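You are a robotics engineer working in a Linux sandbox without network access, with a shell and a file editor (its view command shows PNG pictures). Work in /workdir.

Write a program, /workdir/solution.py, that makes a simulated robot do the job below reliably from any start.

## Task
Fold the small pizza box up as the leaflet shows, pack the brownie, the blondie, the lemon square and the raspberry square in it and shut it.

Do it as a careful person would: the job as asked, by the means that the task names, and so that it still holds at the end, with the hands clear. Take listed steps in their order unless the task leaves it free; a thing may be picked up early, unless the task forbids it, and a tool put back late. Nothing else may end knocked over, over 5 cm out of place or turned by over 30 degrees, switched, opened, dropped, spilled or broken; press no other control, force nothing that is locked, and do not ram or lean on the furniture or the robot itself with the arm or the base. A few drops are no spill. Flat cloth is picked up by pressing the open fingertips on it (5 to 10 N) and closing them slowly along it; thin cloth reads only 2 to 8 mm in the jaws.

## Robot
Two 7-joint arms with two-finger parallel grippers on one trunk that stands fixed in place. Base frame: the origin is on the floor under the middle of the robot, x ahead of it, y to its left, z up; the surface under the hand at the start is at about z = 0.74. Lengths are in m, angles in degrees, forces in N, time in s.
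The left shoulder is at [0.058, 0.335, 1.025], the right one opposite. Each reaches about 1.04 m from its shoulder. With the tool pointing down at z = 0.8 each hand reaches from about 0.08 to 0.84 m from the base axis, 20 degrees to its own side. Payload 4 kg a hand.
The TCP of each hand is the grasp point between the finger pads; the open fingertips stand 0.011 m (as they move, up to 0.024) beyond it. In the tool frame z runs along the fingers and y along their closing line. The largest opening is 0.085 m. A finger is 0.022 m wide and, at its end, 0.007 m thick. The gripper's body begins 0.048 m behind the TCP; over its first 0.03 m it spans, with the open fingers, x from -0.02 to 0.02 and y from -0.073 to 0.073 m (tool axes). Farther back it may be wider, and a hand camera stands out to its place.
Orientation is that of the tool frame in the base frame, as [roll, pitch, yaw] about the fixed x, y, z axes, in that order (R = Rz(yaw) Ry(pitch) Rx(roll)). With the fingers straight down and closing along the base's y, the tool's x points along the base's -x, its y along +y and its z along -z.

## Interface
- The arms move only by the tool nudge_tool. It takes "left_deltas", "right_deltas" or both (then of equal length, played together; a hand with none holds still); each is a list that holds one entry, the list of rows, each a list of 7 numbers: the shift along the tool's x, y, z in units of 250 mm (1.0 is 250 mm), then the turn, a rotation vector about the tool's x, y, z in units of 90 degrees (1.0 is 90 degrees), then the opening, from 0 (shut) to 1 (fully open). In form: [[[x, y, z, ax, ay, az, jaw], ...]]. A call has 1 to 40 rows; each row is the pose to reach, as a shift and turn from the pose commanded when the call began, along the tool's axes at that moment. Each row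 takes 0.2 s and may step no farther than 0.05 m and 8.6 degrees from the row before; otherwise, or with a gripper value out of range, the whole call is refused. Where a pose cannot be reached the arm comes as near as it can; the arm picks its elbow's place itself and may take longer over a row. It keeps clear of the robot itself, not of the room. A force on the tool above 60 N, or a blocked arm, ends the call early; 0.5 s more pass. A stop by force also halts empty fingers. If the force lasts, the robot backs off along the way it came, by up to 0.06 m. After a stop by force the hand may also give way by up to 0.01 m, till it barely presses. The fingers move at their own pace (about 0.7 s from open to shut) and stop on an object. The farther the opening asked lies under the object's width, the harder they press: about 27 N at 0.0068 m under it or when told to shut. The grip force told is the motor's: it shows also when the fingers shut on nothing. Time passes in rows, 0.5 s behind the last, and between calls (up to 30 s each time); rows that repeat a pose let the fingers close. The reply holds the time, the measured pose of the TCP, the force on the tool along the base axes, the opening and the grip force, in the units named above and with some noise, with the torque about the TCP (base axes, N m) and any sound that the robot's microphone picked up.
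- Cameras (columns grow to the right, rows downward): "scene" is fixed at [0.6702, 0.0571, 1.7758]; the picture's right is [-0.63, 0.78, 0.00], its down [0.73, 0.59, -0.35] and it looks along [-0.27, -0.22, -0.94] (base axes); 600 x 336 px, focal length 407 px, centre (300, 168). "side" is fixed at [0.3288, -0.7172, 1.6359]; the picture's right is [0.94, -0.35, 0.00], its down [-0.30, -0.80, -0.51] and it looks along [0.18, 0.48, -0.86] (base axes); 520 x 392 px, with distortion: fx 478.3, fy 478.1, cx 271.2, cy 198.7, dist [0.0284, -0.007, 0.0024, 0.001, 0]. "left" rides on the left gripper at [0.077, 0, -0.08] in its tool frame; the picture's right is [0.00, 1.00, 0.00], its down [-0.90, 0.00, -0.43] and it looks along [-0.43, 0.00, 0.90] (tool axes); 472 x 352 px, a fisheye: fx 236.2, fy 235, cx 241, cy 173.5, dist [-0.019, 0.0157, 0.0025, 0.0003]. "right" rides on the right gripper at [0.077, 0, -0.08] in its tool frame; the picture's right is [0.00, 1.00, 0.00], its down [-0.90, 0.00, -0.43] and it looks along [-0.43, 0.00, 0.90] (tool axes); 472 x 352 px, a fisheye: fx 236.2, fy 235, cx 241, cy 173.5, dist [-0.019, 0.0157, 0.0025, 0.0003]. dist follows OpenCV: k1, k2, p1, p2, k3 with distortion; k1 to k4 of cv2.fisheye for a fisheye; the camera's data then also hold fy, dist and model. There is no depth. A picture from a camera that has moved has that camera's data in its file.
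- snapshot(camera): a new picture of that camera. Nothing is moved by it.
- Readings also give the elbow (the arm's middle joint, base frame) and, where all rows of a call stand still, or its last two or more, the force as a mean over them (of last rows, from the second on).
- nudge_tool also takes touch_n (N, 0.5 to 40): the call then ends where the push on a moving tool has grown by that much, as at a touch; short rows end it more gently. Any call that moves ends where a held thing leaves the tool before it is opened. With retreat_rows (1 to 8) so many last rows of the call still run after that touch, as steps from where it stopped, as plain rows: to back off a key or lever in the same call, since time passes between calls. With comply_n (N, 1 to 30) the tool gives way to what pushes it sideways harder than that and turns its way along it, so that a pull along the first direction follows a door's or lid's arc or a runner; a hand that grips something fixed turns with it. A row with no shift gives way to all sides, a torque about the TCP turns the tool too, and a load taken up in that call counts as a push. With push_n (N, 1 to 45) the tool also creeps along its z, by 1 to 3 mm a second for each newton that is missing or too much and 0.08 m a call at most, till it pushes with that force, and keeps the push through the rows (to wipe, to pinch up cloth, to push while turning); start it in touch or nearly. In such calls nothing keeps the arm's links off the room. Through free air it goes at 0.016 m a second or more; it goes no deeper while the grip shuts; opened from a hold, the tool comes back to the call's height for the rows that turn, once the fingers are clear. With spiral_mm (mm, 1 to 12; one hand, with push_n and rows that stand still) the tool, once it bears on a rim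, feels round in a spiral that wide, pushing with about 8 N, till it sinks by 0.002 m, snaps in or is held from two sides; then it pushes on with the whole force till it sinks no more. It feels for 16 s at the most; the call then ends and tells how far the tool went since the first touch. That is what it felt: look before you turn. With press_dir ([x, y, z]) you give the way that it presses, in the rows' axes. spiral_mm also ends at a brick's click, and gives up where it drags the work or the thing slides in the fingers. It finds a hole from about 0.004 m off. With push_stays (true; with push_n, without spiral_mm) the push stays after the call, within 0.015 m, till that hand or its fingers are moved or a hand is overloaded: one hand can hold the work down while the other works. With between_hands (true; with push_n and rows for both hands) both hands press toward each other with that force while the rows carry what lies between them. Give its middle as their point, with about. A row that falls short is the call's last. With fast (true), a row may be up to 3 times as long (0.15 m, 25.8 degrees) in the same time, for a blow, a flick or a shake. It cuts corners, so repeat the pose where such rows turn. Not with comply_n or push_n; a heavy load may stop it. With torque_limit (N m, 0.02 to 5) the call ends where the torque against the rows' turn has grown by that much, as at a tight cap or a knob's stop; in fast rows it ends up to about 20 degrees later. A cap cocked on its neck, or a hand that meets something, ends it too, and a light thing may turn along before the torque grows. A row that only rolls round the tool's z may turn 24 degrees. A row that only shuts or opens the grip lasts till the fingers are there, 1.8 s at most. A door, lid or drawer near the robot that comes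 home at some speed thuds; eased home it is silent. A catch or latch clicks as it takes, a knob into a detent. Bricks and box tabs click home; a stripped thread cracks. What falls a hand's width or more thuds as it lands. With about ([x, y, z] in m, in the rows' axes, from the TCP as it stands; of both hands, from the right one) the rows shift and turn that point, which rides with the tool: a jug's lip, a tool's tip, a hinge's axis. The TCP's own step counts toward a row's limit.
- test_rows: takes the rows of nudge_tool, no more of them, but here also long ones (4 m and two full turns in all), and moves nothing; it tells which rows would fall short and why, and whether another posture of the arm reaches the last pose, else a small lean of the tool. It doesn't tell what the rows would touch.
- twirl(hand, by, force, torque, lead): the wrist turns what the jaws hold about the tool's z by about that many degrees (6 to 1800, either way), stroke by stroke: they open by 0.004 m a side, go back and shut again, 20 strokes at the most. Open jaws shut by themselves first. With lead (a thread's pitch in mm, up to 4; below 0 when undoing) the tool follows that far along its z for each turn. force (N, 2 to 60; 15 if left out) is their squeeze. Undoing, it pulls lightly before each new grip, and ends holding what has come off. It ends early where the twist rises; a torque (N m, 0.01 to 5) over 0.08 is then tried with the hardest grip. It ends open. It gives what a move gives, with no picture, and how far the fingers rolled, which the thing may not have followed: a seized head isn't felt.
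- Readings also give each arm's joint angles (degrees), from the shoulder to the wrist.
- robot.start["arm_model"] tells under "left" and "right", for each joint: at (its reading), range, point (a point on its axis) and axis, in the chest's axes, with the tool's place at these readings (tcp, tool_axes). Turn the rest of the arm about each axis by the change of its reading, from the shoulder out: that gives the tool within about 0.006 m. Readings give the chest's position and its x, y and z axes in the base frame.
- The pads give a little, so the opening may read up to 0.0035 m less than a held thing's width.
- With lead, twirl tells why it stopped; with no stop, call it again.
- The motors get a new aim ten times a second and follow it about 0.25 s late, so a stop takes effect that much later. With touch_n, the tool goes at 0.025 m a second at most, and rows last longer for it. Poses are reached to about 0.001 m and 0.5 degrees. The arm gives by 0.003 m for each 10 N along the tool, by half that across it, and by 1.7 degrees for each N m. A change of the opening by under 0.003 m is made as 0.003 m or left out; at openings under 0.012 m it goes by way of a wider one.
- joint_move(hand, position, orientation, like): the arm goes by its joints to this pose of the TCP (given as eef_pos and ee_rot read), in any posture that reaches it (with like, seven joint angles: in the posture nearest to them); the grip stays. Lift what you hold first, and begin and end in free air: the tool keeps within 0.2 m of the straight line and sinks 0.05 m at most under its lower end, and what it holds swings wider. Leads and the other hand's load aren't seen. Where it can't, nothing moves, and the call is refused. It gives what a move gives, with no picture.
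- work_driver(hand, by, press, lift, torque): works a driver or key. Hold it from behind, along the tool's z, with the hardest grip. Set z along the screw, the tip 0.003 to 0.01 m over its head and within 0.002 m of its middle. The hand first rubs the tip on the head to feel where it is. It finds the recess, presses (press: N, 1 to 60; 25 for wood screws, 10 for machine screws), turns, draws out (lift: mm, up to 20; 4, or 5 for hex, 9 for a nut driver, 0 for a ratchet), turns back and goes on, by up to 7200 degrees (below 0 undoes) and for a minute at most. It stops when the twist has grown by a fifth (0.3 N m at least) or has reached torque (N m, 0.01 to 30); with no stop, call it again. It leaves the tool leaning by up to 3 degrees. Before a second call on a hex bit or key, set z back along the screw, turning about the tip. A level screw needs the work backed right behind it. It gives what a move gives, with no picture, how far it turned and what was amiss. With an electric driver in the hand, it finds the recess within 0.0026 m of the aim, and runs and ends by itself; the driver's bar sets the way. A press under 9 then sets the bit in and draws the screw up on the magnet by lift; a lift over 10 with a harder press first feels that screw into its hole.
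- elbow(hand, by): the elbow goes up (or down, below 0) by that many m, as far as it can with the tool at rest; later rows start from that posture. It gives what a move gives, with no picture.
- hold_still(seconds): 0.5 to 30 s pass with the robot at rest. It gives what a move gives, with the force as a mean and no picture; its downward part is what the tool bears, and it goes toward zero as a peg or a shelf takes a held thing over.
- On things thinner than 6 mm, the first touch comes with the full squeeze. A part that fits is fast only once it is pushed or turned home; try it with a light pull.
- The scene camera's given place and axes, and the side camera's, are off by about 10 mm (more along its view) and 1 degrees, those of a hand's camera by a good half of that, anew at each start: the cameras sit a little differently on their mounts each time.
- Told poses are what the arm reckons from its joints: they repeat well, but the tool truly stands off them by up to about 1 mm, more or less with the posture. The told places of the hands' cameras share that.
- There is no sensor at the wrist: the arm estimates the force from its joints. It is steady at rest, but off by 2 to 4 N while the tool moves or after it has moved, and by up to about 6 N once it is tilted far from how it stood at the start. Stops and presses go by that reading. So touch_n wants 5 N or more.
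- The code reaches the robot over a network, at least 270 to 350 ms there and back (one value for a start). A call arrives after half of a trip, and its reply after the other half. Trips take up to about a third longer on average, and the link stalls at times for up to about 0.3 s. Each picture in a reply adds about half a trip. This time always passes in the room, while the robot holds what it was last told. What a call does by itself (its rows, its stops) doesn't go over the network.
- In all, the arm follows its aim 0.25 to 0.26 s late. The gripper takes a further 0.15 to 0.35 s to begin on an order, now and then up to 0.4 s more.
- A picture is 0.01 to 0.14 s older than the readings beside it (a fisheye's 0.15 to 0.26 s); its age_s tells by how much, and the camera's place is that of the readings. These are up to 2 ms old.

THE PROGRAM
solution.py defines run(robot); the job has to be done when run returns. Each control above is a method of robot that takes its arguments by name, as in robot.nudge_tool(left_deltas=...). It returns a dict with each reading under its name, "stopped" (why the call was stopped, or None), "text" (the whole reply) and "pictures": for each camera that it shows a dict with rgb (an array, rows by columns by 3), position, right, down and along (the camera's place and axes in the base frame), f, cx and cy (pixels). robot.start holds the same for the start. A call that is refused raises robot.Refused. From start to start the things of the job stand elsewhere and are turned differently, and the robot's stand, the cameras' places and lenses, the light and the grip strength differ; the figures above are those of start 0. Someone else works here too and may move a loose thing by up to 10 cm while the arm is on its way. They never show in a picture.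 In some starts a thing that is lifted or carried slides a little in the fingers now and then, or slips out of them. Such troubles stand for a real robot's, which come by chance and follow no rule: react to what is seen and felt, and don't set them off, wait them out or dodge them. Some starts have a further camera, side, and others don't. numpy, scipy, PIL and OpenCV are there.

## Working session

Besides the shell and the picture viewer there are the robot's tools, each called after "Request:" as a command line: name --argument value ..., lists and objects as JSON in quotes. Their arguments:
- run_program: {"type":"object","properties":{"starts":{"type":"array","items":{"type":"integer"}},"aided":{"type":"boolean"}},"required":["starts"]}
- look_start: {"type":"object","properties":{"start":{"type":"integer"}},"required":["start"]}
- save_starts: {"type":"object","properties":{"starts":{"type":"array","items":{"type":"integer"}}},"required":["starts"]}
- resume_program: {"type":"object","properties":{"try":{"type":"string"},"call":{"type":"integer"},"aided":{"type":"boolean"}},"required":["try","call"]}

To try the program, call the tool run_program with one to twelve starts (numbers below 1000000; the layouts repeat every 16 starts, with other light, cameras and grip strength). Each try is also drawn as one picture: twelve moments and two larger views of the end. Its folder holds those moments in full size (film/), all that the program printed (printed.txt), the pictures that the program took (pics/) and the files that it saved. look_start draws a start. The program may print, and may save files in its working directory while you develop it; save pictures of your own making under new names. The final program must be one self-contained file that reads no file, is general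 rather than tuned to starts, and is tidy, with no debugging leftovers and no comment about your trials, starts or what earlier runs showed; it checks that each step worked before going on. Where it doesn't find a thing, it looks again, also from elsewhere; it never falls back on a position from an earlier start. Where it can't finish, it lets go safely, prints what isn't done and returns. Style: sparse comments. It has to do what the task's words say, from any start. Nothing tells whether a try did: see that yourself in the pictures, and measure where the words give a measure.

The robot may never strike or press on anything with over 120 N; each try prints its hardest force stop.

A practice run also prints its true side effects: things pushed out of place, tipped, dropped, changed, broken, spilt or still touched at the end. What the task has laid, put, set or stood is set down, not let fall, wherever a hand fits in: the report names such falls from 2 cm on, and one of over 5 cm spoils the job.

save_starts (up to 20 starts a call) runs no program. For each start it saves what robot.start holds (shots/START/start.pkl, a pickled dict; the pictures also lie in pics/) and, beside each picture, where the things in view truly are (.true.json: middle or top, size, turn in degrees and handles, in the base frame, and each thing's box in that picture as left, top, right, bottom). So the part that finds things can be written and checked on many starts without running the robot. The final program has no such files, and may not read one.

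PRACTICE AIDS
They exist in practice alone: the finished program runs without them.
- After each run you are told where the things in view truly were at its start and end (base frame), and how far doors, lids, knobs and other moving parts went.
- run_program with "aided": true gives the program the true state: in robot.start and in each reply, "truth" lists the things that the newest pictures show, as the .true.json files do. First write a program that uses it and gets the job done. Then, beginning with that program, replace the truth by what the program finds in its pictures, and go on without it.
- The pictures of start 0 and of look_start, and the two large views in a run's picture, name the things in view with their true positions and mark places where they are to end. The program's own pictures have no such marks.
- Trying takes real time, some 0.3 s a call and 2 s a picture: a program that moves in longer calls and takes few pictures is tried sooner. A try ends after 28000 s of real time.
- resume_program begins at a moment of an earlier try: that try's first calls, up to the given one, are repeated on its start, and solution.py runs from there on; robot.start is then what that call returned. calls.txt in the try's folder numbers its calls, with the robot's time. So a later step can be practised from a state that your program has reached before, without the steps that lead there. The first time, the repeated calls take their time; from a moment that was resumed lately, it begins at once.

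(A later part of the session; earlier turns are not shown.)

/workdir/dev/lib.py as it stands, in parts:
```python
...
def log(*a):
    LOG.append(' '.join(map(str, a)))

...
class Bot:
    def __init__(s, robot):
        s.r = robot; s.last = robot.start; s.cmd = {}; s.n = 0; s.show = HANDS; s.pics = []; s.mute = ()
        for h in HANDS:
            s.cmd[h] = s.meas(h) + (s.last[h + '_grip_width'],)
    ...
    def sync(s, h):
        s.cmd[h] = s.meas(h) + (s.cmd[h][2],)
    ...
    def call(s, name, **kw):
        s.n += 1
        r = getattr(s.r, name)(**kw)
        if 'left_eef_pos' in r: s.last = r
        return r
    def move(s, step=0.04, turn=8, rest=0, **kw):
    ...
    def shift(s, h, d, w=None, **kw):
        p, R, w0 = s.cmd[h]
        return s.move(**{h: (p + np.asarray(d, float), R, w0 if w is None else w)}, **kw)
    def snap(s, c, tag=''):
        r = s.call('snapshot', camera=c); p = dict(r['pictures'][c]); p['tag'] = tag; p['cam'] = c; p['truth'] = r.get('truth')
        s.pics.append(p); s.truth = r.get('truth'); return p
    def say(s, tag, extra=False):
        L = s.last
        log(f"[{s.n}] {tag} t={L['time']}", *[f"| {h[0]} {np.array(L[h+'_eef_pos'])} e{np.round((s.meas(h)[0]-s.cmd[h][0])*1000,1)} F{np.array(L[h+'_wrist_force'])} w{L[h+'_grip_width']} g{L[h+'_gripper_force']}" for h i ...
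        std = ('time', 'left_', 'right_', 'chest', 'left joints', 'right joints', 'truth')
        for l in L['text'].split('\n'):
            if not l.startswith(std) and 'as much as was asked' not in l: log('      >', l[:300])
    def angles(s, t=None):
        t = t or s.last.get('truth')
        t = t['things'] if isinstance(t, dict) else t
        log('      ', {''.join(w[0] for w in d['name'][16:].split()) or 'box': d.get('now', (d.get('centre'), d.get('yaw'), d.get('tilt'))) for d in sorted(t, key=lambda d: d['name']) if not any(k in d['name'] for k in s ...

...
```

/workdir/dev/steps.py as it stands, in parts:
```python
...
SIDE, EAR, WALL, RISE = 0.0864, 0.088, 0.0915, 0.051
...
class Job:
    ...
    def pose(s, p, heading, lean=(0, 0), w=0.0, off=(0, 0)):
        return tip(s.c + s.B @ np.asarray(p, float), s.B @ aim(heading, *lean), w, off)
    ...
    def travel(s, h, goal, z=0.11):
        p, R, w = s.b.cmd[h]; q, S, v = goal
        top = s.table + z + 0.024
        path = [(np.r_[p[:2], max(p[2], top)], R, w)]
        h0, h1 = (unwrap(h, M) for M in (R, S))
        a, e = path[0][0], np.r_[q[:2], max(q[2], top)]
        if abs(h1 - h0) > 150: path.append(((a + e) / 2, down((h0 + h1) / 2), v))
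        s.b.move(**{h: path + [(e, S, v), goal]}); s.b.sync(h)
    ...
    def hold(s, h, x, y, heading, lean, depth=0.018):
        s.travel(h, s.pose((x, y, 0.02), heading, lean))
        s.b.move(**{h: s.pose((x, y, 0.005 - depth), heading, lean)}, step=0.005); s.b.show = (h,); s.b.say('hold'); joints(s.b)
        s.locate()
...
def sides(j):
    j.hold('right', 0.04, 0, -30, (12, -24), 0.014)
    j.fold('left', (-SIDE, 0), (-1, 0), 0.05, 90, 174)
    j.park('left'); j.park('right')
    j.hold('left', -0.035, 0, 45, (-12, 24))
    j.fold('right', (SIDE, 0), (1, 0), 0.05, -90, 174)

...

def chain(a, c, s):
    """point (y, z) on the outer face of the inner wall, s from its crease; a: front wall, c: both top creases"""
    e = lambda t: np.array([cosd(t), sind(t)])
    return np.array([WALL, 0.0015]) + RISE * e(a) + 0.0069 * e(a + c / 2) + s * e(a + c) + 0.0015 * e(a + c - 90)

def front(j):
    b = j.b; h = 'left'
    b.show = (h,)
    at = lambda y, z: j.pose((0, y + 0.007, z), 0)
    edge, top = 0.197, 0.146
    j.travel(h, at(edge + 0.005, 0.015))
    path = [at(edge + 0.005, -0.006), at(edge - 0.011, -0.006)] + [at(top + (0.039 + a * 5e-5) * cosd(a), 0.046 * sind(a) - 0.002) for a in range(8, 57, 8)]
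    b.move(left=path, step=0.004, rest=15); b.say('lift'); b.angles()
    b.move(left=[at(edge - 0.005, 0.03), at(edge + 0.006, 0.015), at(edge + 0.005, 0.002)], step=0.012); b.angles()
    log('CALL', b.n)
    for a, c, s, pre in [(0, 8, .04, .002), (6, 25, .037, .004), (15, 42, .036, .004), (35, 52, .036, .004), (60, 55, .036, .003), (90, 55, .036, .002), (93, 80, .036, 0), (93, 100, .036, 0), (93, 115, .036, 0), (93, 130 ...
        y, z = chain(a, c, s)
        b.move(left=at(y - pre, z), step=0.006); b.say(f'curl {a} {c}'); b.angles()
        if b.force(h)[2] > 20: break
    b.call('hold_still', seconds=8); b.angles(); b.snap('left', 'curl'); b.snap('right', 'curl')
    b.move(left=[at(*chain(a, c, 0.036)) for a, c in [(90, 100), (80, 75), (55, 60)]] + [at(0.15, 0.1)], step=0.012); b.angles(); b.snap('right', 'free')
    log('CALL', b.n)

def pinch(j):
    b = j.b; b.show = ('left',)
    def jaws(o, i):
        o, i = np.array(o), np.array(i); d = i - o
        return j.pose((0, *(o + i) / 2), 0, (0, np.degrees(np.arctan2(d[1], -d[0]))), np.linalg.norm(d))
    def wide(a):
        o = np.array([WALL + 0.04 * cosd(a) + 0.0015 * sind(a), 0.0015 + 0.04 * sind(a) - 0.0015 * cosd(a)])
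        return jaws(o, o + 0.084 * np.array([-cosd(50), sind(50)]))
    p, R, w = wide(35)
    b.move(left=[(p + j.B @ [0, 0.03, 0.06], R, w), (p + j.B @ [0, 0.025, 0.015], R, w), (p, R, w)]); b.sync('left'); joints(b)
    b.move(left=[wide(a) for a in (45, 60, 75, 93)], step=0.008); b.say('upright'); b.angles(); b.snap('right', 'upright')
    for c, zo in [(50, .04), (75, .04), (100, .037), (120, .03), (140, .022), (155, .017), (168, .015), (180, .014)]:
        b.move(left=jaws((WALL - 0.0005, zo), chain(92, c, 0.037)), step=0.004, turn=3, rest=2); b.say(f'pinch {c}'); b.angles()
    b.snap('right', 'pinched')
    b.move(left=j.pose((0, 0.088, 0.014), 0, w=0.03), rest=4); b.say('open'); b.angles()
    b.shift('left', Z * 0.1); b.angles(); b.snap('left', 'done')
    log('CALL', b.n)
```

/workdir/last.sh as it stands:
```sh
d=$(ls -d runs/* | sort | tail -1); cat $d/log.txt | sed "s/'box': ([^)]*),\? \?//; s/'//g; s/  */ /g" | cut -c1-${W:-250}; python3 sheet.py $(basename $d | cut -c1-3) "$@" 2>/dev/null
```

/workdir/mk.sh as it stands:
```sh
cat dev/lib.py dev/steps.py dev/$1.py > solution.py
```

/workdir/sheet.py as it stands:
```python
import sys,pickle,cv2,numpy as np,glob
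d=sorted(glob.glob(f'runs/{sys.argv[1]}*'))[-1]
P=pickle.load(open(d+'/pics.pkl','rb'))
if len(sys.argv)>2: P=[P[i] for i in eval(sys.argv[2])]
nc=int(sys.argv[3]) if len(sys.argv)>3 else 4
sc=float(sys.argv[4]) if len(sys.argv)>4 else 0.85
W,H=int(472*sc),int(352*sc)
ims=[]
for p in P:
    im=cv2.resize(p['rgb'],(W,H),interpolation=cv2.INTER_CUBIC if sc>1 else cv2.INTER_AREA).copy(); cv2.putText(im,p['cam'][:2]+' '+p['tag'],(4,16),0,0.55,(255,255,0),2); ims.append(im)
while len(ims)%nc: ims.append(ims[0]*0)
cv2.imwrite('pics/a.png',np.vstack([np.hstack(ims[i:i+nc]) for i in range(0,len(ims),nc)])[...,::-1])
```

```bash
cd /workdir && sh last.sh "[0,1,2,3,4,5]" 3 1.0
```

```text
[2] hold t=56.4 | r [ 0.4517 -0.2102 0.7678] e[ 0.8 -0.4 15.2] F[-6.7 -3.9 37.8] w0.0 g17.2 
 q [ 13 21 -28 100 11 62 -90] [-19 50 -28 105 -5 40 -28]
[4] lift t=67.2 | l [ 0.273 -0.2004 0.7853] e[-9.1 -0.4 -1.3] F[-10.5 -0.5 -0.6] w0.0 g15.5 
 {lbe: 0.1, rs: 25.3}
 {lbe: 0.1, rs: 8.3}
[6] up t=74.4 | l [ 0.3108 -0.2011 0.8061] e[-1.8 -1.1 3.9] F[-3.6 1.2 5.5] w0.0 g15.8 
 {lbe: 0.1, rs: 90.4}
[8] held t=87.0 | l [ 0.3519 -0.2006 0.7789] e[ 1.7 -0.6 7.7] F[-0.8 1.5 10.5] w0.0 g15.7 
 {lbe: 0.1, rbe: -67.6, rfe: -67.6, rs: 157.5}
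 {lbe: 0.1, rbe: -36.2, rfe: -36.2, rs: 93.1}
[13] hold t=103.3 | l [ 0.3691 -0.1916 0.7666] e[ 3. -1.4 18. ] F[ 0.6 8.1 28.7] w0.0 g15.7 
 q [ 53 47 -6 101 9 6 -110] [-42 16 -18 105 6 60 -24]
[15] lift t=114.3 | r [ 0.5398 -0.2011 0.7884] e[ 6.9 -1.1 1.8] F[10.8 -2.8 -1. ] w0.0 g21.5 
 {lbe: 0.1, ls: 28.6, rbe: -32.8, rfe: -31.9, rs: 81.2}
 {lbe: 0.1, ls: 10.6, rbe: -32.8, rfe: -31.9, rs: 81.2}
[17] up t=121.3 | r [ 0.505 -0.2002 0.8039] e[ 2.6 -0.2 1.7] F[ 4.4 -1.7 2.4] w0.0 g21.8 
 {lbe: 0.1, ls: 89.2, rbe: -32.5, rfe: -31.7, rs: 81.2}
[19] held t=133.9 | r [ 0.4677 -0.1993 0.7785] e[2.9 0.7 7.3] F[ 1.3 0.9 13.7] w0.0 g21.4 
 {lbe: -56.1, lfe: -56.2, ls: 154.3, rbe: -32.7, rfe: -31.6, rs: 81.2}
 {lbe: -26.2, lfe: -26.2, ls: 90.5, rbe: -32.7, rfe: -31.5, rs: 81.2}
CALL 20
[22] ear 90 t=142.2 | r [ 0.4594 -0.3004 0.7864] e[0. 0.1 0.2] F[ 0.5 -2.1 -0.3] w0.0 g21.4 
 {lbe: 97.5, ls: 92.0, rbe: -32.5, rfe: -31.7, rs: 81.1}
[24] ear held t=154.0 | r [ 0.4651 -0.2632 0.7866] e[0.3 0.3 0.4] F[-2.4 0.8 1. ] w0.0 g21.6 
 {lbe: 156.0, lfe: -26.2, ls: 80.8, rbe: -32.9, rfe: -31.5, rs: 81.2}
 {lbe: 92.7, ls: 80.8, rbe: -33.0, rfe: -31.5, rs: 81.2}
[28] ear 90 t=165.3 | r [ 0.3608 -0.3008 0.7865] e[-0.3 -0.3 0.4] F[ 1.1 -0.3 -1. ] w0.0 g21.5 
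 {lbe: 92.7, ls: 80.8, rbe: 93.9, rfe: -31.4, rlw: 0.1, rs: 81.0}
[30] ear held t=177.1 | r [ 0.3552 -0.2639 0.7861] e[-0.5 -0.4 0. ] F[2.2 0. 0.2] w0.0 g21.9 
 {lbe: 92.7, lfe: -26.2, ls: 80.8, rbe: 142.2, rfe: -31.2, rs: 81.0}
 {lbe: 92.7, ls: 80.8, rbe: 84.4, rfe: -31.2, rlw: 0.1, rs: 81.0}
[36] hold t=192.9 | r [ 0.4088 -0.2591 0.7647] e[-0.2 -0.9 13.8] F[-4.9 -3.5 37.1] w0.0 g21.3 
 q [ 24 19 -13 100 5 62 -84] [-42 52 -47 124 30 22 -21]
[38] ear 90 t=199.2 | l [ 0.3525 -0.0987 0.7868] e[-0.1 0.8 0.6] F[0.9 2.4 0.4] w0.0 g15.2 
 {lbe: 92.7, lfe: -26.2, ls: 80.8, rbe: 84.4, rfe: 89.3, rs: 91.5}
[40] ear held t=211.1 | l [ 0.347 -0.1361 0.7868] e[-0.2 0.4 0.6] F[ 0.2 -0.3 -0.4] w0.0 g15.2 
 {lbe: 92.7, lfe: -26.2, ls: 80.8, rbe: 84.4, rfe: 150.1, rs: 85.6}
 {lbe: 92.7, ls: 80.8, rbe: 84.4, rfe: 88.9, rs: 84.8}
[44] ear 90 t=221.2 | l [ 0.4522 -0.0995 0.7859] e[-1.2 0. -0.3] F[-0.6 1.6 2. ] w0.0 g15.7 
 {lbe: 92.7, lfe: 92.1, ls: 91.9, rbe: 84.4, rfe: 88.9, rs: 84.8}
[46] ear held t=233.0 | l [ 0.458 -0.1369 0.7863] e[-0.8 -0.4 0.1] F[0.4 1.2 1. ] w0.0 g15.1 
 {lbe: 92.7, lfe: 147.8, ls: 84.5, rbe: 84.4, rfe: 88.9, rs: 84.8}
 {lbe: 92.7, lfe: 87.7, ls: 84.4, rbe: 84.4, rfe: 88.9, rs: 84.8}
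CALL 48
[51] lift t=250.3 | l [ 0.4041 -0.0172 0.804 ] e[1.1 6.4 3.6] F[-3.2 10.8 10.3] w0.0 g15.2 
 {iw: 43.0, lbe: 92.7, lfe: 87.7, ls: 84.4, rbe: 84.4, rfe: 88.9, rs: 84.8, wt: 10.7}
 {iw: 20.2, lbe: 92.7, lfe: 87.7, ls: 84.4, rbe: 84.4, rfe: 88.9, rs: 84.8, wt: 1.2}
CALL 52
[53] curl 0 8 t=253.7 | l [0.4026 0.0061 0.7716] e[-0.4 11.9 1.3] F[-1.2 18.9 8.1] w0.0 g15.1 
 {iw: 26.4, lbe: 92.7, lfe: 87.7, ls: 84.4, rbe: 84.4, rfe: 88.9, rs: 84.8, wt: 1.4}
[54] curl 6 25 t=255.3 | l [ 0.4046 -0.0136 0.7919] e[1.6 2.1 0.9] F[1.2 5.5 1.4] w0.0 g15.3 
 {fw: 2.5, iw: 46.5, lbe: 92.7, lfe: 87.7, ls: 84.4, rbe: 84.4, rfe: 88.9, rs: 84.8, wt: 12.6}
[55] curl 15 42 t=257.1 | l [ 0.4038 -0.0286 0.8122] e[ 0.8 1.2 -0.1] F[0.9 3.8 1.8] w0.0 g15.5 
 {fw: 16.8, iw: 47.0, lbe: 92.7, lfe: 87.7, ls: 84.4, rbe: 84.4, rfe: 88.9, rs: 84.8, wt: 13.2}
[56] curl 35 52 t=259.3 | l [ 0.4034 -0.0575 0.8374] e[ 0.4 -0.5 0.5] F[1.6 2.1 2. ] w0.0 g14.8 
 {fw: 43.9, iw: 40.8, lbe: 92.6, lfe: 87.7, ls: 84.4, rbe: 84.4, rfe: 88.9, rs: 84.8, wt: 10.7}
[57] curl 60 55 t=261.5 | l [ 0.4024 -0.0926 0.8497] e[-0.6 -0. -0.3] F[0. 3.8 1.4] w0.0 g15.2 
 {fw: 68.7, iw: 36.9, lbe: 92.6, lfe: 87.7, ls: 84.4, rbe: 84.4, rfe: 88.9, rs: 84.8, wt: 8.8}
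[58] curl 90 55 t=263.9 | l [ 0.4025 -0.1349 0.845 ] e[-0.5 0.4 0.3] F[0. 3.6 2.7] w0.0 g15.6 
 {fw: 90.6, iw: 42.2, lbe: 92.6, lfe: 90.7, ls: 84.4, rbe: 84.4, rfe: 90.7, rs: 84.8, wt: 12.0}
[59] curl 93 80 t=265.5 | l [ 0.4035 -0.1446 0.8289] e[ 0.5 -0.2 1.3] F[-0.7 2.1 3.8] w0.0 g15.1 
 {fw: 90.7, iw: 63.4, lbe: 92.6, lfe: 92.9, ls: 84.4, rbe: 84.4, rfe: 93.2, rs: 84.8, wt: 18.3}
[60] curl 93 100 t=266.9 | l [ 0.4033 -0.1456 0.8161] e[ 0.3 -0.5 1.9] F[0.2 2.3 4.9] w0.0 g15.5 
 {fw: 90.7, iw: 85.5, lbe: 92.6, lfe: 92.9, ls: 84.4, rbe: 84.4, rfe: 93.2, rs: 84.8, wt: 18.2}
[61] curl 93 115 t=268.1 | l [ 0.4031 -0.1444 0.8075] e[ 0.1 -1.7 3. ] F[ 0.5 -0.4 4.3] w0.0 g15.7 
 {fw: 90.7, iw: 100.9, lbe: 92.6, lfe: 92.6, ls: 84.4, rbe: 84.4, rfe: 93.0, rs: 84.8, wt: 17.8}
[62] curl 93 130 t=269.3 | l [ 0.403 -0.141 0.799] e[ 0. -3.1 3.2] F[ 0.1 -1.3 5.7] w0.0 g15.6 
 {fw: 89.6, iw: 116.6, lbe: 92.6, lfe: 89.5, ls: 84.4, rbe: 84.4, rfe: 89.6, rs: 84.8, wt: 17.8}
 {fw: 89.6, iw: 118.5, lbe: 92.6, lfe: 89.5, ls: 84.9, rbe: 84.3, rfe: 89.5, rs: 84.9, wt: 17.3}
 {fw: 50.9, iw: 70.1, lbe: 92.6, lfe: 87.7, ls: 84.9, rbe: 84.3, rfe: 88.4, rs: 84.9, wt: 7.2}
CALL 67
 q [ -6 64 -53 116 12 -6 -28] [-43 52 -48 123 30 22 -20]
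[69] upright t=287.9 | l [ 0.4028 -0.1259 0.8214] e[-0.2 1.3 0.3] F[0.6 4.4 1.5] w0.0847 g1.1 
 {fw: 89.3, iw: 70.1, lbe: 92.6, lfe: 89.5, ls: 84.9, rbe: 84.3, rfe: 89.5, rs: 84.9, wt: 7.2}
[71] pinch 50 t=290.6 | l [ 0.403 -0.1089 0.8145] e[0. 0.2 0.8] F[0.3 4.4 1.6] w0.0545 g0.4 
 {fw: 90.6, iw: 70.1, lbe: 92.6, lfe: 91.8, ls: 84.5, rbe: 84.3, rfe: 91.8, rs: 84.6, wt: 7.2}
[72] pinch 75 t=293.2 | l [ 0.4022 -0.1173 0.8111] e[-0.8 0.6 -0.3] F[ 2.2 4.3 -2.9] w0.0499 g1.4 
 {fw: 90.5, iw: 71.6, lbe: 92.6, lfe: 90.4, ls: 84.5, rbe: 84.3, rfe: 90.4, rs: 84.5, wt: 7.2}
[73] pinch 100 t=295.6 | l [ 0.4022 -0.1227 0.8066] e[-0.8 1.4 1.9] F[-1.3 6.9 4.4] w0.0447 g2.4 
 {fw: 90.5, iw: 89.8, lbe: 92.6, lfe: 91.1, ls: 84.4, rbe: 84.3, rfe: 91.1, rs: 84.5, wt: 9.7}
[74] pinch 120 t=297.4 | l [ 0.4034 -0.1233 0.8003] e[0.4 1.3 4.3] F[0.1 7.9 4.5] w0.0403 g2.3 
 {fw: 90.9, iw: 103.4, lbe: 92.6, lfe: 96.0, ls: 84.3, rbe: 84.3, rfe: 96.1, rs: 84.4, wt: 11.6}
[75] pinch 140 t=299.2 | l [ 0.4039 -0.1202 0.7934] e[0.9 1.5 5.9] F[-1.6 7.6 7.7] w0.0325 g4.4 
 {fw: 90.5, iw: 119.6, lbe: 92.6, lfe: 90.9, ls: 85.0, rbe: 84.3, rfe: 90.9, rs: 85.0, wt: 13.6}
[76] pinch 155 t=301.3 | l [ 0.4039 -0.1174 0.7907] e[0.9 0.3 8.1] F[-1.1 5.5 11.4] w0.0267 g10.1 
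 {fw: 90.5, iw: 125.3, lbe: 92.6, lfe: 90.1, ls: 85.7, rbe: 84.3, rfe: 90.1, rs: 85.7, wt: 17.5}
[77] pinch 168 t=303.5 | l [ 0.4042 -0.1149 0.7891] e[ 1.2 -0.5 8.9] F[-1. 5.8 14.5] w0.0209 g19.0 
 {fw: 90.4, iw: 126.0, lbe: 92.6, lfe: 89.9, ls: 86.5, rbe: 84.3, rfe: 89.9, rs: 86.5, wt: 28.7}
[78] pinch 180 t=305.1 | l [ 0.404 -0.112 0.7866] e[ 1. -2.3 7.8] F[0. 4.3 9.2] w0.0168 g16.5 
 {fw: 90.4, iw: 124.6, lbe: 92.6, lfe: 89.9, ls: 86.9, rbe: 84.3, rfe: 89.9, rs: 86.9, wt: 39.2}
[80] open t=307.5 | l [ 0.4028 -0.1125 0.7793] e[-0.2 -0.5 1.6] F[0.6 0. 2.6] w0.0304 g0.8 
 {fw: 90.3, iw: 123.8, lbe: 92.6, lfe: 89.8, ls: 87.3, rbe: 84.3, rfe: 89.8, rs: 87.3, wt: 36.7}
 {fw: 51.8, iw: 74.2, lbe: 92.6, lfe: 87.7, ls: 87.3, rbe: 84.3, rfe: 88.6, rs: 87.3, wt: 20.4}
CALL 82
```

```bash
cd /workdir
grep -n "" runs/020_start0/calls.txt | sed -n '64p;83p;94p'; cat > dev/e14.py <<'E'
def main(b):
    j = Job(b); b.show = ('left',)
    b.shift('left', -Z * 0.006, w=0.0, rest=4); b.say('shut'); b.angles()
    for i in range(3):
        b.call('hold_still', seconds=4); b.say('wait'); b.angles()
    b.snap('right', 'a')
    for i in range(3):
        b.shift('left', -Z * 0.005, step=0.002, rest=6); b.say('down'); b.angles()
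    b.snap('right', 'b'); b.snap('left', 'b')
    b.sync('left'); b.shift('left', Z * 0.001, w=0.03, rest=4); b.say('open'); b.angles()
    b.shift('left', Z * 0.1); b.angles(); b.snap('left', 'done'); b.snap('right', 'done')
E
sh mk.sh e14; sed -i "s/for d in sorted(t, key=lambda d: d\['name'\]) if d\['name'\].startswith('small')/for d in sorted(t, key=lambda d: d['name']) if not any(k in d['name'] for k in s.mute) and d['name'].startswith('small')/; s/s.show = HANDS; s.pics = \[\]/s.show = HANDS; s.pics = []; s.mute = ()/" dev/lib.py; sed -i "s/j = Job(b); b.show/j = Job(b); b.mute = ('back',); b.show/" dev/e14.py; sh mk.sh e14
```

```text
64:64 236.3 s nudge_tool
83:83 282.8 s snapshot
94:94 305.1 s nudge_tool
```

Request:
resume_program --try "020_start0" --call 94 --aided true

```text
start 0: the program ran to its end; ended at 334 s after 14 calls; force stops 1, the hardest at 60 N; side effects: bake box is still touched; picture: runs/021_start0/film.png
truly, at the start (base frame, m): small pizza box middle [0.404, -0.208, 0.741], turned -162.0 degrees; brownie middle [0.428, 0.1, 0.762], turned 12.0 degrees; small pizza box inside top [0.404, -0.209, 0.743], turned -162.0 degrees; blondie middle [0.513, 0.114, 0.762], turned 5.0 degrees; lemon square middle [0.412, 0.199, 0.762], turned 7.0 degrees; raspberry square middle [0.497, 0.213, 0.762], turned 14.0 degrees; small pizza box left side middle [0.51, -0.172, 0.741], turned to 0.0 degrees (shut 90.0, open 0.0); small pizza box left back ear middle [0.547, -0.283, 0.741], turned to 0.0 degrees (shut 90.0, open 0.0); small pizza box back wall middle [0.441, -0.319, 0.741], turned to -0.0 degrees (shut 90.0, open 0.0); small pizza box left front ear middle [0.473, -0.061, 0.741], turned to -0.0 degrees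 (shut 90.0, open 0.0); small pizza box front wall middle [0.367, -0.096, 0.741], turned to -0.0 degrees (shut 90.0, open 0.0); pizza box leaflet middle [0.76, -0.247, 0.873], turned -80.0 degrees; small pizza box left lid wing middle [0.574, -0.396, 0.741], turned to 0.0 degrees (shut 90.0, open 0.0); small pizza box wall top middle [0.358, -0.069, 0.741], turned to -0.0 degrees (shut 90.0, open 0.0); small pizza box right side middle [0.297, -0.243, 0.741], turned to 0.0 degrees (shut 90.0, open 0.0); small pizza box lid middle [0.476, -0.425, 0.741], turned to 0.0 degrees (shut 90.0, open 0.0)
truly, at the end (base frame, m): small pizza box middle [0.406, -0.196, 0.741], turned -179.0 degrees; brownie middle [0.428, 0.1, 0.762], turned 12.0 degrees; small pizza box inside top [0.406, -0.198, 0.743], turned -179.0 degrees; blondie middle [0.513, 0.114, 0.762], turned 5.0 degrees; lemon square middle [0.412, 0.199, 0.762], turned 7.0 degrees; raspberry square middle [0.497, 0.213, 0.762], turned 14.0 degrees; small pizza box left back ear middle [0.465, -0.283, 0.768], turned to 92.5 degrees (shut 90.0, open 0.0); small pizza box back wall middle [0.407, -0.313, 0.741], turned to 0.0 degrees (shut 90.0, open 0.0); small pizza box inner wall middle [0.405, -0.096, 0.798], turned to 74.3 degrees (shut 90.0, open 0.0); small pizza box right back ear middle [0.347, -0.288, 0.768], turned to 84.3 degrees (shut 90.0, open 0.0); small pizza box wall top middle [0.405, -0.073, 0.785], turned to 31.6 degrees (shut 90.0, open 0.0); small pizza box left side middle [0.493, -0.195, 0.767], turned to 87.9 degrees (shut 90.0, open 0.0); small pizza box front wall middle [0.405, -0.089, 0.762], turned to 51.9 degrees (shut 90.0, open 0.0); small pizza box right side middle [0.318,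 -0.197, 0.767], turned to 87.9 degrees (shut 90.0, open 0.0); small pizza box right front ear middle [0.347, -0.108, 0.768], turned to 88.8 degrees (shut 90.0, open 0.0); small pizza box left front ear middle [0.463, -0.106, 0.768], turned to 87.7 degrees (shut 90.0, open 0.0)
truly, parts that move: small pizza box left side turns from 90 (shut) to 0 (open) degrees: 0 at the start, 0 to 154.3 on the way, 87.9 at the end; small pizza box left back ear turns from 90 (shut) to 0 (open) degrees: 0 at the start, -56.1 to 157 on the way, 92.5 at the end; small pizza box back wall turns from 90 (shut) to 0 (open) degrees: -0 at the start, -0 to -0 on the way, 0 at the end; small pizza box left front ear turns from 90 (shut) to 0 (open) degrees: -0 at the start, -56.2 to 148.4 on the way, 87.7 at the end; small pizza box front wall turns from 90 (shut) to 0 (open) degrees: -0 at the start, -0 to 90.9 on the way, 51.9 at the end; small pizza box left lid wing turns from 90 (shut) to 0 (open) degrees: 0 at the start, 0 to 0 on the way, 0 at the end; small pizza box wall top turns from 90 (shut) to 0 (open) degrees: -0 at the start, -0 to 58.5 on the way, 31.6 at the end; small pizza box right side turns from 90 (shut) to 0 (open) degrees: 0 at the start, 0 to 157.5 on the way, 87.9 at the end
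```

```bash
cd /workdir && sh last.sh "[0,1,2,3]" 2 1.3
```

```text
[1] shut t=306.9 | l [ 0.4041 -0.1102 0.7851] e[-0.1 2. 4.5] F[-1.8 6.5 18.8] w0.0128 g24.8 
 {fw: 90.5, iw: 122.8, lfe: 89.9, ls: 87.4, rfe: 89.9, rs: 87.4, wt: 50.2}
[2] wait t=311.7 | l [ 0.4041 -0.1102 0.785 ] e[-0.1 2. 4.4] F[-1.6 6.7 18.7] w0.0128 g24.9 
 {fw: 90.5, iw: 122.4, lfe: 89.9, ls: 87.6, rfe: 89.9, rs: 87.6, wt: 50.9}
[3] wait t=316.5 | l [ 0.4042 -0.1102 0.7847] e[0. 2. 4.1] F[-1.9 6. 17. ] w0.0128 g24.6 
 {fw: 90.4, iw: 121.5, lfe: 89.9, ls: 87.7, rfe: 89.9, rs: 87.7, wt: 52.1}
[4] wait t=321.3 | l [ 0.4043 -0.1104 0.7846] e[0.1 1.8 4. ] F[-1.2 5.7 17.6] w0.0128 g24.3 
 {fw: 90.4, iw: 121.2, lfe: 89.9, ls: 87.7, rfe: 89.9, rs: 87.7, wt: 52.4}
[6] down t=324.4 | l [ 0.4044 -0.1104 0.7845] e[0.2 1.8 8.9] F[-3.6 8.9 26.8] w0.0128 g24.5 
 {fw: 90.4, iw: 121.1, lfe: 89.8, ls: 87.8, rfe: 89.8, rs: 87.8, wt: 52.5}
[7] down t=327.0 | l [ 0.4044 -0.1105 0.7842] e[ 0.2 1.7 13.6] F[-5.1 10.7 33.2] w0.0128 g24.7 
 {fw: 90.3, iw: 120.7, lfe: 89.8, ls: 87.8, rfe: 89.8, rs: 87.8, wt: 53.0}
[8] down t=329.6 | l [ 0.4046 -0.1105 0.7819] e[ 0.4 1.7 16.3] F[-6.6 13.9 39.3] w0.0139 g25.9 
 {fw: 90.5, iw: 120.3, lfe: 89.9, ls: 87.8, rfe: 89.9, rs: 87.8, wt: 57.2}
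[11] open t=331.7 | l [ 0.402 -0.1133 0.7658] e[0. 0. 0.] F[-0.9 -0.1 3.2] w0.0304 g1.0 STOP
 > stops so far: 1, the hardest at 60 N
 > stopped in row 2 (left hand): the force on the tool passed its limit at 60 N (the readings are from after the stop); the commanded pose is now the measured one
 {fw: 88.9, iw: 111.5, lfe: 89.5, ls: 87.9, rfe: 89.5, rs: 87.9, wt: 46.4}
 {fw: 51.9, iw: 74.3, lfe: 87.7, ls: 87.9, rfe: 88.8, rs: 87.9, wt: 31.6}
```

```bash
cd /workdir
python3 - <<'E'
s=open('dev/steps.py').read()
s=s.replace("j.hold('left', -0.035, 0, 45, (-12, 24))","j.hold('left', -0.035, 0, -180, (-4, 24))")
s=s.replace("def chain(","""def square(j):
    for sx in (1, -1):
        at = lambda d: j.pose((sx * (SIDE + 0.0085 + d), 0.05, 0.036), 90)
        j.travel('left', at(0.018), 0.07)
        j.b.move(left=[at(-0.006), at(0.01)], step=0.004); j.b.angles()

def chain(""")
old=s[s.index("    b.snap('right', 'pinched')"):]
new='''    b.move(left=j.pose((0, 0.088, 0.012), 0, w=0.0), rest=4); b.say('shut'); b.angles()
    b.call('hold_still', seconds=5); b.say('wait'); b.angles()
    b.snap('right', 'pinched'); log('CALL', b.n)
    b.move(left=j.pose((0, 0.088, 0.014), 0, w=0.03), rest=4); b.say('open'); b.angles()
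    b.shift('left', Z * 0.1); b.angles(); b.snap('left', 'done')
    log('CALL', b.n)
'''
s=s.replace(old,new).replace("[(0, 8, .04, .002), (6, 25","[(0, 16, .037, .001), (6, 28")
open('dev/steps.py','w').write(s)
E
cat > dev/e15.py <<'E'
def main(b):
    j = Job(b); b.mute = ('back',)
    square(j); log('CALL', b.n); front(j); pinch(j)
E
sh mk.sh e15
```

```text
(no output)
```

Request:
resume_program --try "020_start0" --call 64 --aided true

```text
start 0: the program ran to its end; ended at 328 s after 40 calls; force stops 0; side effects: bake box is still touched; picture: runs/022_start0/film.png
truly, at the start (base frame, m): small pizza box middle [0.404, -0.208, 0.741], turned -162.0 degrees; brownie middle [0.428, 0.1, 0.762], turned 12.0 degrees; small pizza box inside top [0.404, -0.209, 0.743], turned -162.0 degrees; blondie middle [0.513, 0.114, 0.762], turned 5.0 degrees; lemon square middle [0.412, 0.199, 0.762], turned 7.0 degrees; raspberry square middle [0.497, 0.213, 0.762], turned 14.0 degrees; small pizza box left side middle [0.51, -0.172, 0.741], turned to 0.0 degrees (shut 90.0, open 0.0); small pizza box left back ear middle [0.547, -0.283, 0.741], turned to 0.0 degrees (shut 90.0, open 0.0); small pizza box back wall middle [0.441, -0.319, 0.741], turned to -0.0 degrees (shut 90.0, open 0.0); small pizza box left front ear middle [0.473, -0.061, 0.741], turned to -0.0 degrees (shut 90.0, open 0.0); small pizza box front wall middle [0.367, -0.096, 0.741], turned to -0.0 degrees (shut 90.0, open 0.0); pizza box leaflet middle [0.76, -0.247, 0.873], turned -80.0 degrees; small pizza box left lid wing middle [0.574, -0.396, 0.741], turned to 0.0 degrees (shut 90.0, open 0.0); small pizza box wall top middle [0.358, -0.069, 0.741], turned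 to -0.0 degrees (shut 90.0, open 0.0); small pizza box right side middle [0.297, -0.243, 0.741], turned to 0.0 degrees (shut 90.0, open 0.0); small pizza box lid middle [0.476, -0.425, 0.741], turned to 0.0 degrees (shut 90.0, open 0.0)
truly, at the end (base frame, m): small pizza box middle [0.405, -0.199, 0.741], turned -179.0 degrees; brownie middle [0.428, 0.1, 0.762], turned 12.0 degrees; small pizza box inside top [0.405, -0.2, 0.743], turned -179.0 degrees; blondie middle [0.513, 0.114, 0.762], turned 5.0 degrees; lemon square middle [0.412, 0.199, 0.762], turned 7.0 degrees; raspberry square middle [0.497, 0.213, 0.762], turned 14.0 degrees; small pizza box left back ear middle [0.464, -0.285, 0.767], turned to 92.6 degrees (shut 90.0, open 0.0); small pizza box back wall middle [0.407, -0.316, 0.742], turned to 0.0 degrees (shut 90.0, open 0.0); small pizza box right back ear middle [0.349, -0.291, 0.766], turned to 84.3 degrees (shut 90.0, open 0.0); small pizza box inner wall middle [0.403, -0.099, 0.798], turned to 73.7 degrees (shut 90.0, open 0.0); small pizza box wall top middle [0.403, -0.076, 0.785], turned to 32.5 degrees (shut 90.0, open 0.0); small pizza box left side middle [0.491, -0.197, 0.767], turned to 90.6 degrees (shut 90.0, open 0.0); small pizza box right side middle [0.319, -0.2, 0.767], turned to 91.7 degrees (shut 90.0, open 0.0); small pizza box front wall middle [0.403, -0.091, 0.762], turned to 52.2 degrees (shut 90.0, open 0.0); small pizza box left front ear middle [0.461, -0.108, 0.767], turned to 87.8 degrees (shut 90.0, open 0.0); small pizza box right front ear middle [0.347, -0.111, 0.766], turned to 88.9 degrees (shut 90.0, open 0.0)
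truly, parts that move: small pizza box left side turns from 90 (shut) to 0 (open) degrees: 0 at the start, 0 to 154.3 on the way, 90.6 at the end; small pizza box left back ear turns from 90 (shut) to 0 (open) degrees: 0 at the start, -56.1 to 157 on the way, 92.6 at the end; small pizza box back wall turns from 90 (shut) to 0 (open) degrees: -0 at the start, -0 to -0 on the way, 0 at the end; small pizza box left front ear turns from 90 (shut) to 0 (open) degrees: -0 at the start, -56.2 to 148.4 on the way, 87.8 at the end; small pizza box front wall turns from 90 (shut) to 0 (open) degrees: -0 at the start, -0 to 90.6 on the way, 52.2 at the end; small pizza box left lid wing turns from 90 (shut) to 0 (open) degrees: 0 at the start, 0 to 0 on the way, 0 at the end; small pizza box wall top turns from 90 (shut) to 0 (open) degrees: -0 at the start, -0 to 58.7 on the way, 32.5 at the end; small pizza box right side turns from 90 (shut) to 0 (open) degrees: 0 at the start, 0 to 157.5 on the way, 91.7 at the end
```

```bash
cd /workdir && sh last.sh "[0,1,2,3,4,5]" 3 1.0
```

```text
 {lfe: 87.7, ls: 91.2, rfe: 88.9, rs: 84.8}
 {lfe: 87.7, ls: 91.1, rfe: 88.9, rs: 91.9}
CALL 4
[7] lift t=260.9 | l [ 0.4028 -0.0156 0.8033] e[0.9 7.1 2.9] F[-1.1 12.3 10.5] w0.0 g14.9 
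 {iw: 40.0, lfe: 87.7, ls: 91.1, rfe: 88.9, rs: 91.9, wt: 12.1}
 {iw: 18.3, lfe: 87.7, ls: 91.1, rfe: 88.9, rs: 91.9, wt: 1.4}
CALL 8
[9] curl 0 16 t=264.5 | l [0.4016 0.0043 0.7776] e[-0.1 12. 2.2] F[-2.2 19.2 10.3] w0.0 g15.5 
 {iw: 30.7, lfe: 87.7, ls: 91.1, rfe: 88.9, rs: 91.9, wt: 2.6}
[10] curl 6 28 t=266.1 | l [ 0.4023 -0.0127 0.7931] e[0.5 3.1 0.2] F[0.5 5.7 1.6] w0.0 g15.8 
 {fw: 2.4, iw: 45.2, lfe: 87.7, ls: 91.1, rfe: 88.9, rs: 91.9, wt: 13.5}
[11] curl 15 42 t=267.7 | l [ 0.4022 -0.0272 0.8122] e[ 0.2 1.6 -0.1] F[ 1.7 4.4 -0.3] w0.0 g15.2 
 {fw: 16.2, iw: 46.1, lfe: 87.7, ls: 91.1, rfe: 88.9, rs: 91.9, wt: 13.7}
[12] curl 35 52 t=269.9 | l [ 0.4021 -0.0562 0.8371] e[-0.4 -0.2 0.2] F[1.2 1.8 1.3] w0.0 g15.7 
 {fw: 42.7, iw: 40.4, lfe: 87.7, ls: 91.0, rfe: 88.9, rs: 91.9, wt: 11.6}
[13] curl 60 55 t=272.1 | l [ 0.4025 -0.0919 0.8498] e[-0.6 -0.3 -0.2] F[2.1 2.5 0.8] w0.0 g15.0 
 {fw: 68.7, iw: 35.6, lfe: 88.6, ls: 90.5, rfe: 89.0, rs: 91.9, wt: 9.4}
[14] curl 90 55 t=274.6 | l [ 0.4033 -0.1333 0.8446] e[-0.6 1. -0.1] F[-0.8 3.2 2.9] w0.0 g15.4 
 {fw: 90.5, iw: 40.8, lfe: 90.0, ls: 90.5, rfe: 90.0, rs: 91.9, wt: 12.7}
[15] curl 93 80 t=276.2 | l [ 0.4032 -0.1436 0.8291] e[-0.8 -0.2 1.5] F[0.9 3.9 1.7] w0.0 g15.7 
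 {fw: 90.5, iw: 56.1, lfe: 90.1, ls: 90.5, rfe: 90.1, rs: 91.9, wt: 24.6}
[16] curl 93 100 t=277.6 | l [ 0.4033 -0.145 0.8169] e[-0.7 -0.9 2.7] F[-1.1 1.6 6. ] w0.0 g15.3 
 {fw: 90.5, iw: 69.1, lfe: 90.1, ls: 90.5, rfe: 90.1, rs: 91.9, wt: 32.5}
[17] curl 93 115 t=278.8 | l [ 0.4035 -0.1437 0.8078] e[-0.5 -2. 3.3] F[-0.8 1.2 6.9] w0.0 g15.3 
 {fw: 90.5, iw: 84.3, lfe: 90.1, ls: 90.5, rfe: 90.1, rs: 91.9, wt: 34.6}
[18] curl 93 130 t=280.0 | l [ 0.4035 -0.1395 0.7987] e[-0.4 -2.6 2.9] F[ 0.7 -0.6 2.8] w0.0 g15.4 
 {fw: 85.1, iw: 103.5, lfe: 89.4, ls: 90.5, rfe: 89.5, rs: 91.9, wt: 33.6}
 {fw: 84.6, iw: 104.0, lfe: 89.3, ls: 90.5, rfe: 89.5, rs: 91.9, wt: 33.5}
 {fw: 46.8, iw: 61.1, lfe: 87.7, ls: 90.5, rfe: 88.9, rs: 91.9, wt: 16.9}
CALL 23
 q [ -6 64 -52 117 13 -8 -30] [-43 52 -48 123 30 22 -20]
[25] upright t=298.8 | l [ 0.4044 -0.126 0.8216] e[0.7 0.2 0.5] F[0.6 3.2 0.6] w0.0847 g1.1 
 {fw: 89.2, iw: 61.1, lfe: 89.6, ls: 90.4, rfe: 89.6, rs: 91.9, wt: 16.8}
[27] pinch 50 t=301.4 | l [ 0.4038 -0.1078 0.8141] e[0.4 0.3 0.4] F[-1.2 2.9 1.8] w0.0545 g0.4 
 {fw: 89.8, iw: 61.1, lfe: 89.6, ls: 90.3, rfe: 89.6, rs: 91.8, wt: 16.8}
[28] pinch 75 t=304.0 | l [ 0.4038 -0.1168 0.811 ] e[ 0.2 0.1 -0.4] F[ 2.3 3.2 -0.3] w0.0508 g1.0 
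 {fw: 89.9, iw: 61.9, lfe: 89.6, ls: 90.3, rfe: 89.6, rs: 91.8, wt: 16.9}
[29] pinch 100 t=306.4 | l [ 0.4039 -0.1227 0.806 ] e[0.2 0.4 1.3] F[-0.5 3.5 5.1] w0.0455 g2.1 
 {fw: 90.5, iw: 78.4, lfe: 90.0, ls: 90.3, rfe: 90.0, rs: 91.8, wt: 21.6}
[30] pinch 120 t=308.2 | l [ 0.4046 -0.1233 0.7988] e[0.9 0.3 2.8] F[0.4 3.3 4.8] w0.0412 g2.0 
 {fw: 90.5, iw: 91.3, lfe: 90.0, ls: 90.2, rfe: 90.0, rs: 91.8, wt: 25.2}
[31] pinch 140 t=310.0 | l [ 0.4048 -0.1197 0.7914] e[1.2 1. 3.9] F[-0.6 5.8 5.5] w0.0325 g3.0 
 {fw: 90.5, iw: 106.4, lfe: 90.0, ls: 90.2, rfe: 90.0, rs: 91.8, wt: 29.3}
[32] pinch 155 t=312.6 | l [ 0.4048 -0.116 0.7866] e[0. 0. 0.] F[0.5 3.4 1.5] w0.0249 g2.2 STOP
 > stopped in row 4 (left hand): the held thing left the tool; the commanded pose is now the measured one
 {fw: 88.7, iw: 123.5, lfe: 89.5, ls: 90.2, rfe: 89.6, rs: 91.8, wt: 26.9}
[33] pinch 168 t=314.2 | l [ 0.405 -0.114 0.7809] e[ 1.5 -0.6 0.7] F[1.7 0.3 2.7] w0.0183 g8.2 
 {fw: 90.5, iw: 131.9, lfe: 90.1, ls: 90.3, rfe: 90.1, rs: 91.8, wt: 31.2}
[34] pinch 180 t=316.3 | l [ 0.4042 -0.11 0.7806] e[ 0.8 -1.3 1.8] F[ 1.4 -1. 2.7] w0.0136 g13.9 
 {fw: 90.6, iw: 127.3, lfe: 90.1, ls: 90.5, rfe: 90.1, rs: 91.8, wt: 44.2}
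[35] shut t=318.3 | l [ 0.404 -0.111 0.7796] e[0.5 0. 3.4] F[0. 0.5 8.9] w0.0093 g24.1 
 {fw: 90.6, iw: 121.6, lfe: 90.0, ls: 90.6, rfe: 90.0, rs: 91.8, wt: 57.7}
[36] wait t=324.1 | l [ 0.404 -0.111 0.7795] e[0.5 0. 3.3] F[0.3 0.5 8.8] w0.0093 g24.8 
 {fw: 90.5, iw: 120.7, lfe: 90.0, ls: 90.6, rfe: 90.0, rs: 91.8, wt: 58.7}
CALL 37
[38] open t=326.4 | l [ 0.4036 -0.1117 0.7774] e[ 0.1 -0.7 -0.3] F[-0.3 -0.9 1.5] w0.0304 g1.0 
 {fw: 89.2, iw: 114.8, lfe: 89.6, ls: 90.6, rfe: 89.6, rs: 91.8, wt: 47.8}
 {fw: 52.2, iw: 73.7, lfe: 87.8, ls: 90.6, rfe: 88.9, rs: 91.7, wt: 32.5}
CALL 40
```

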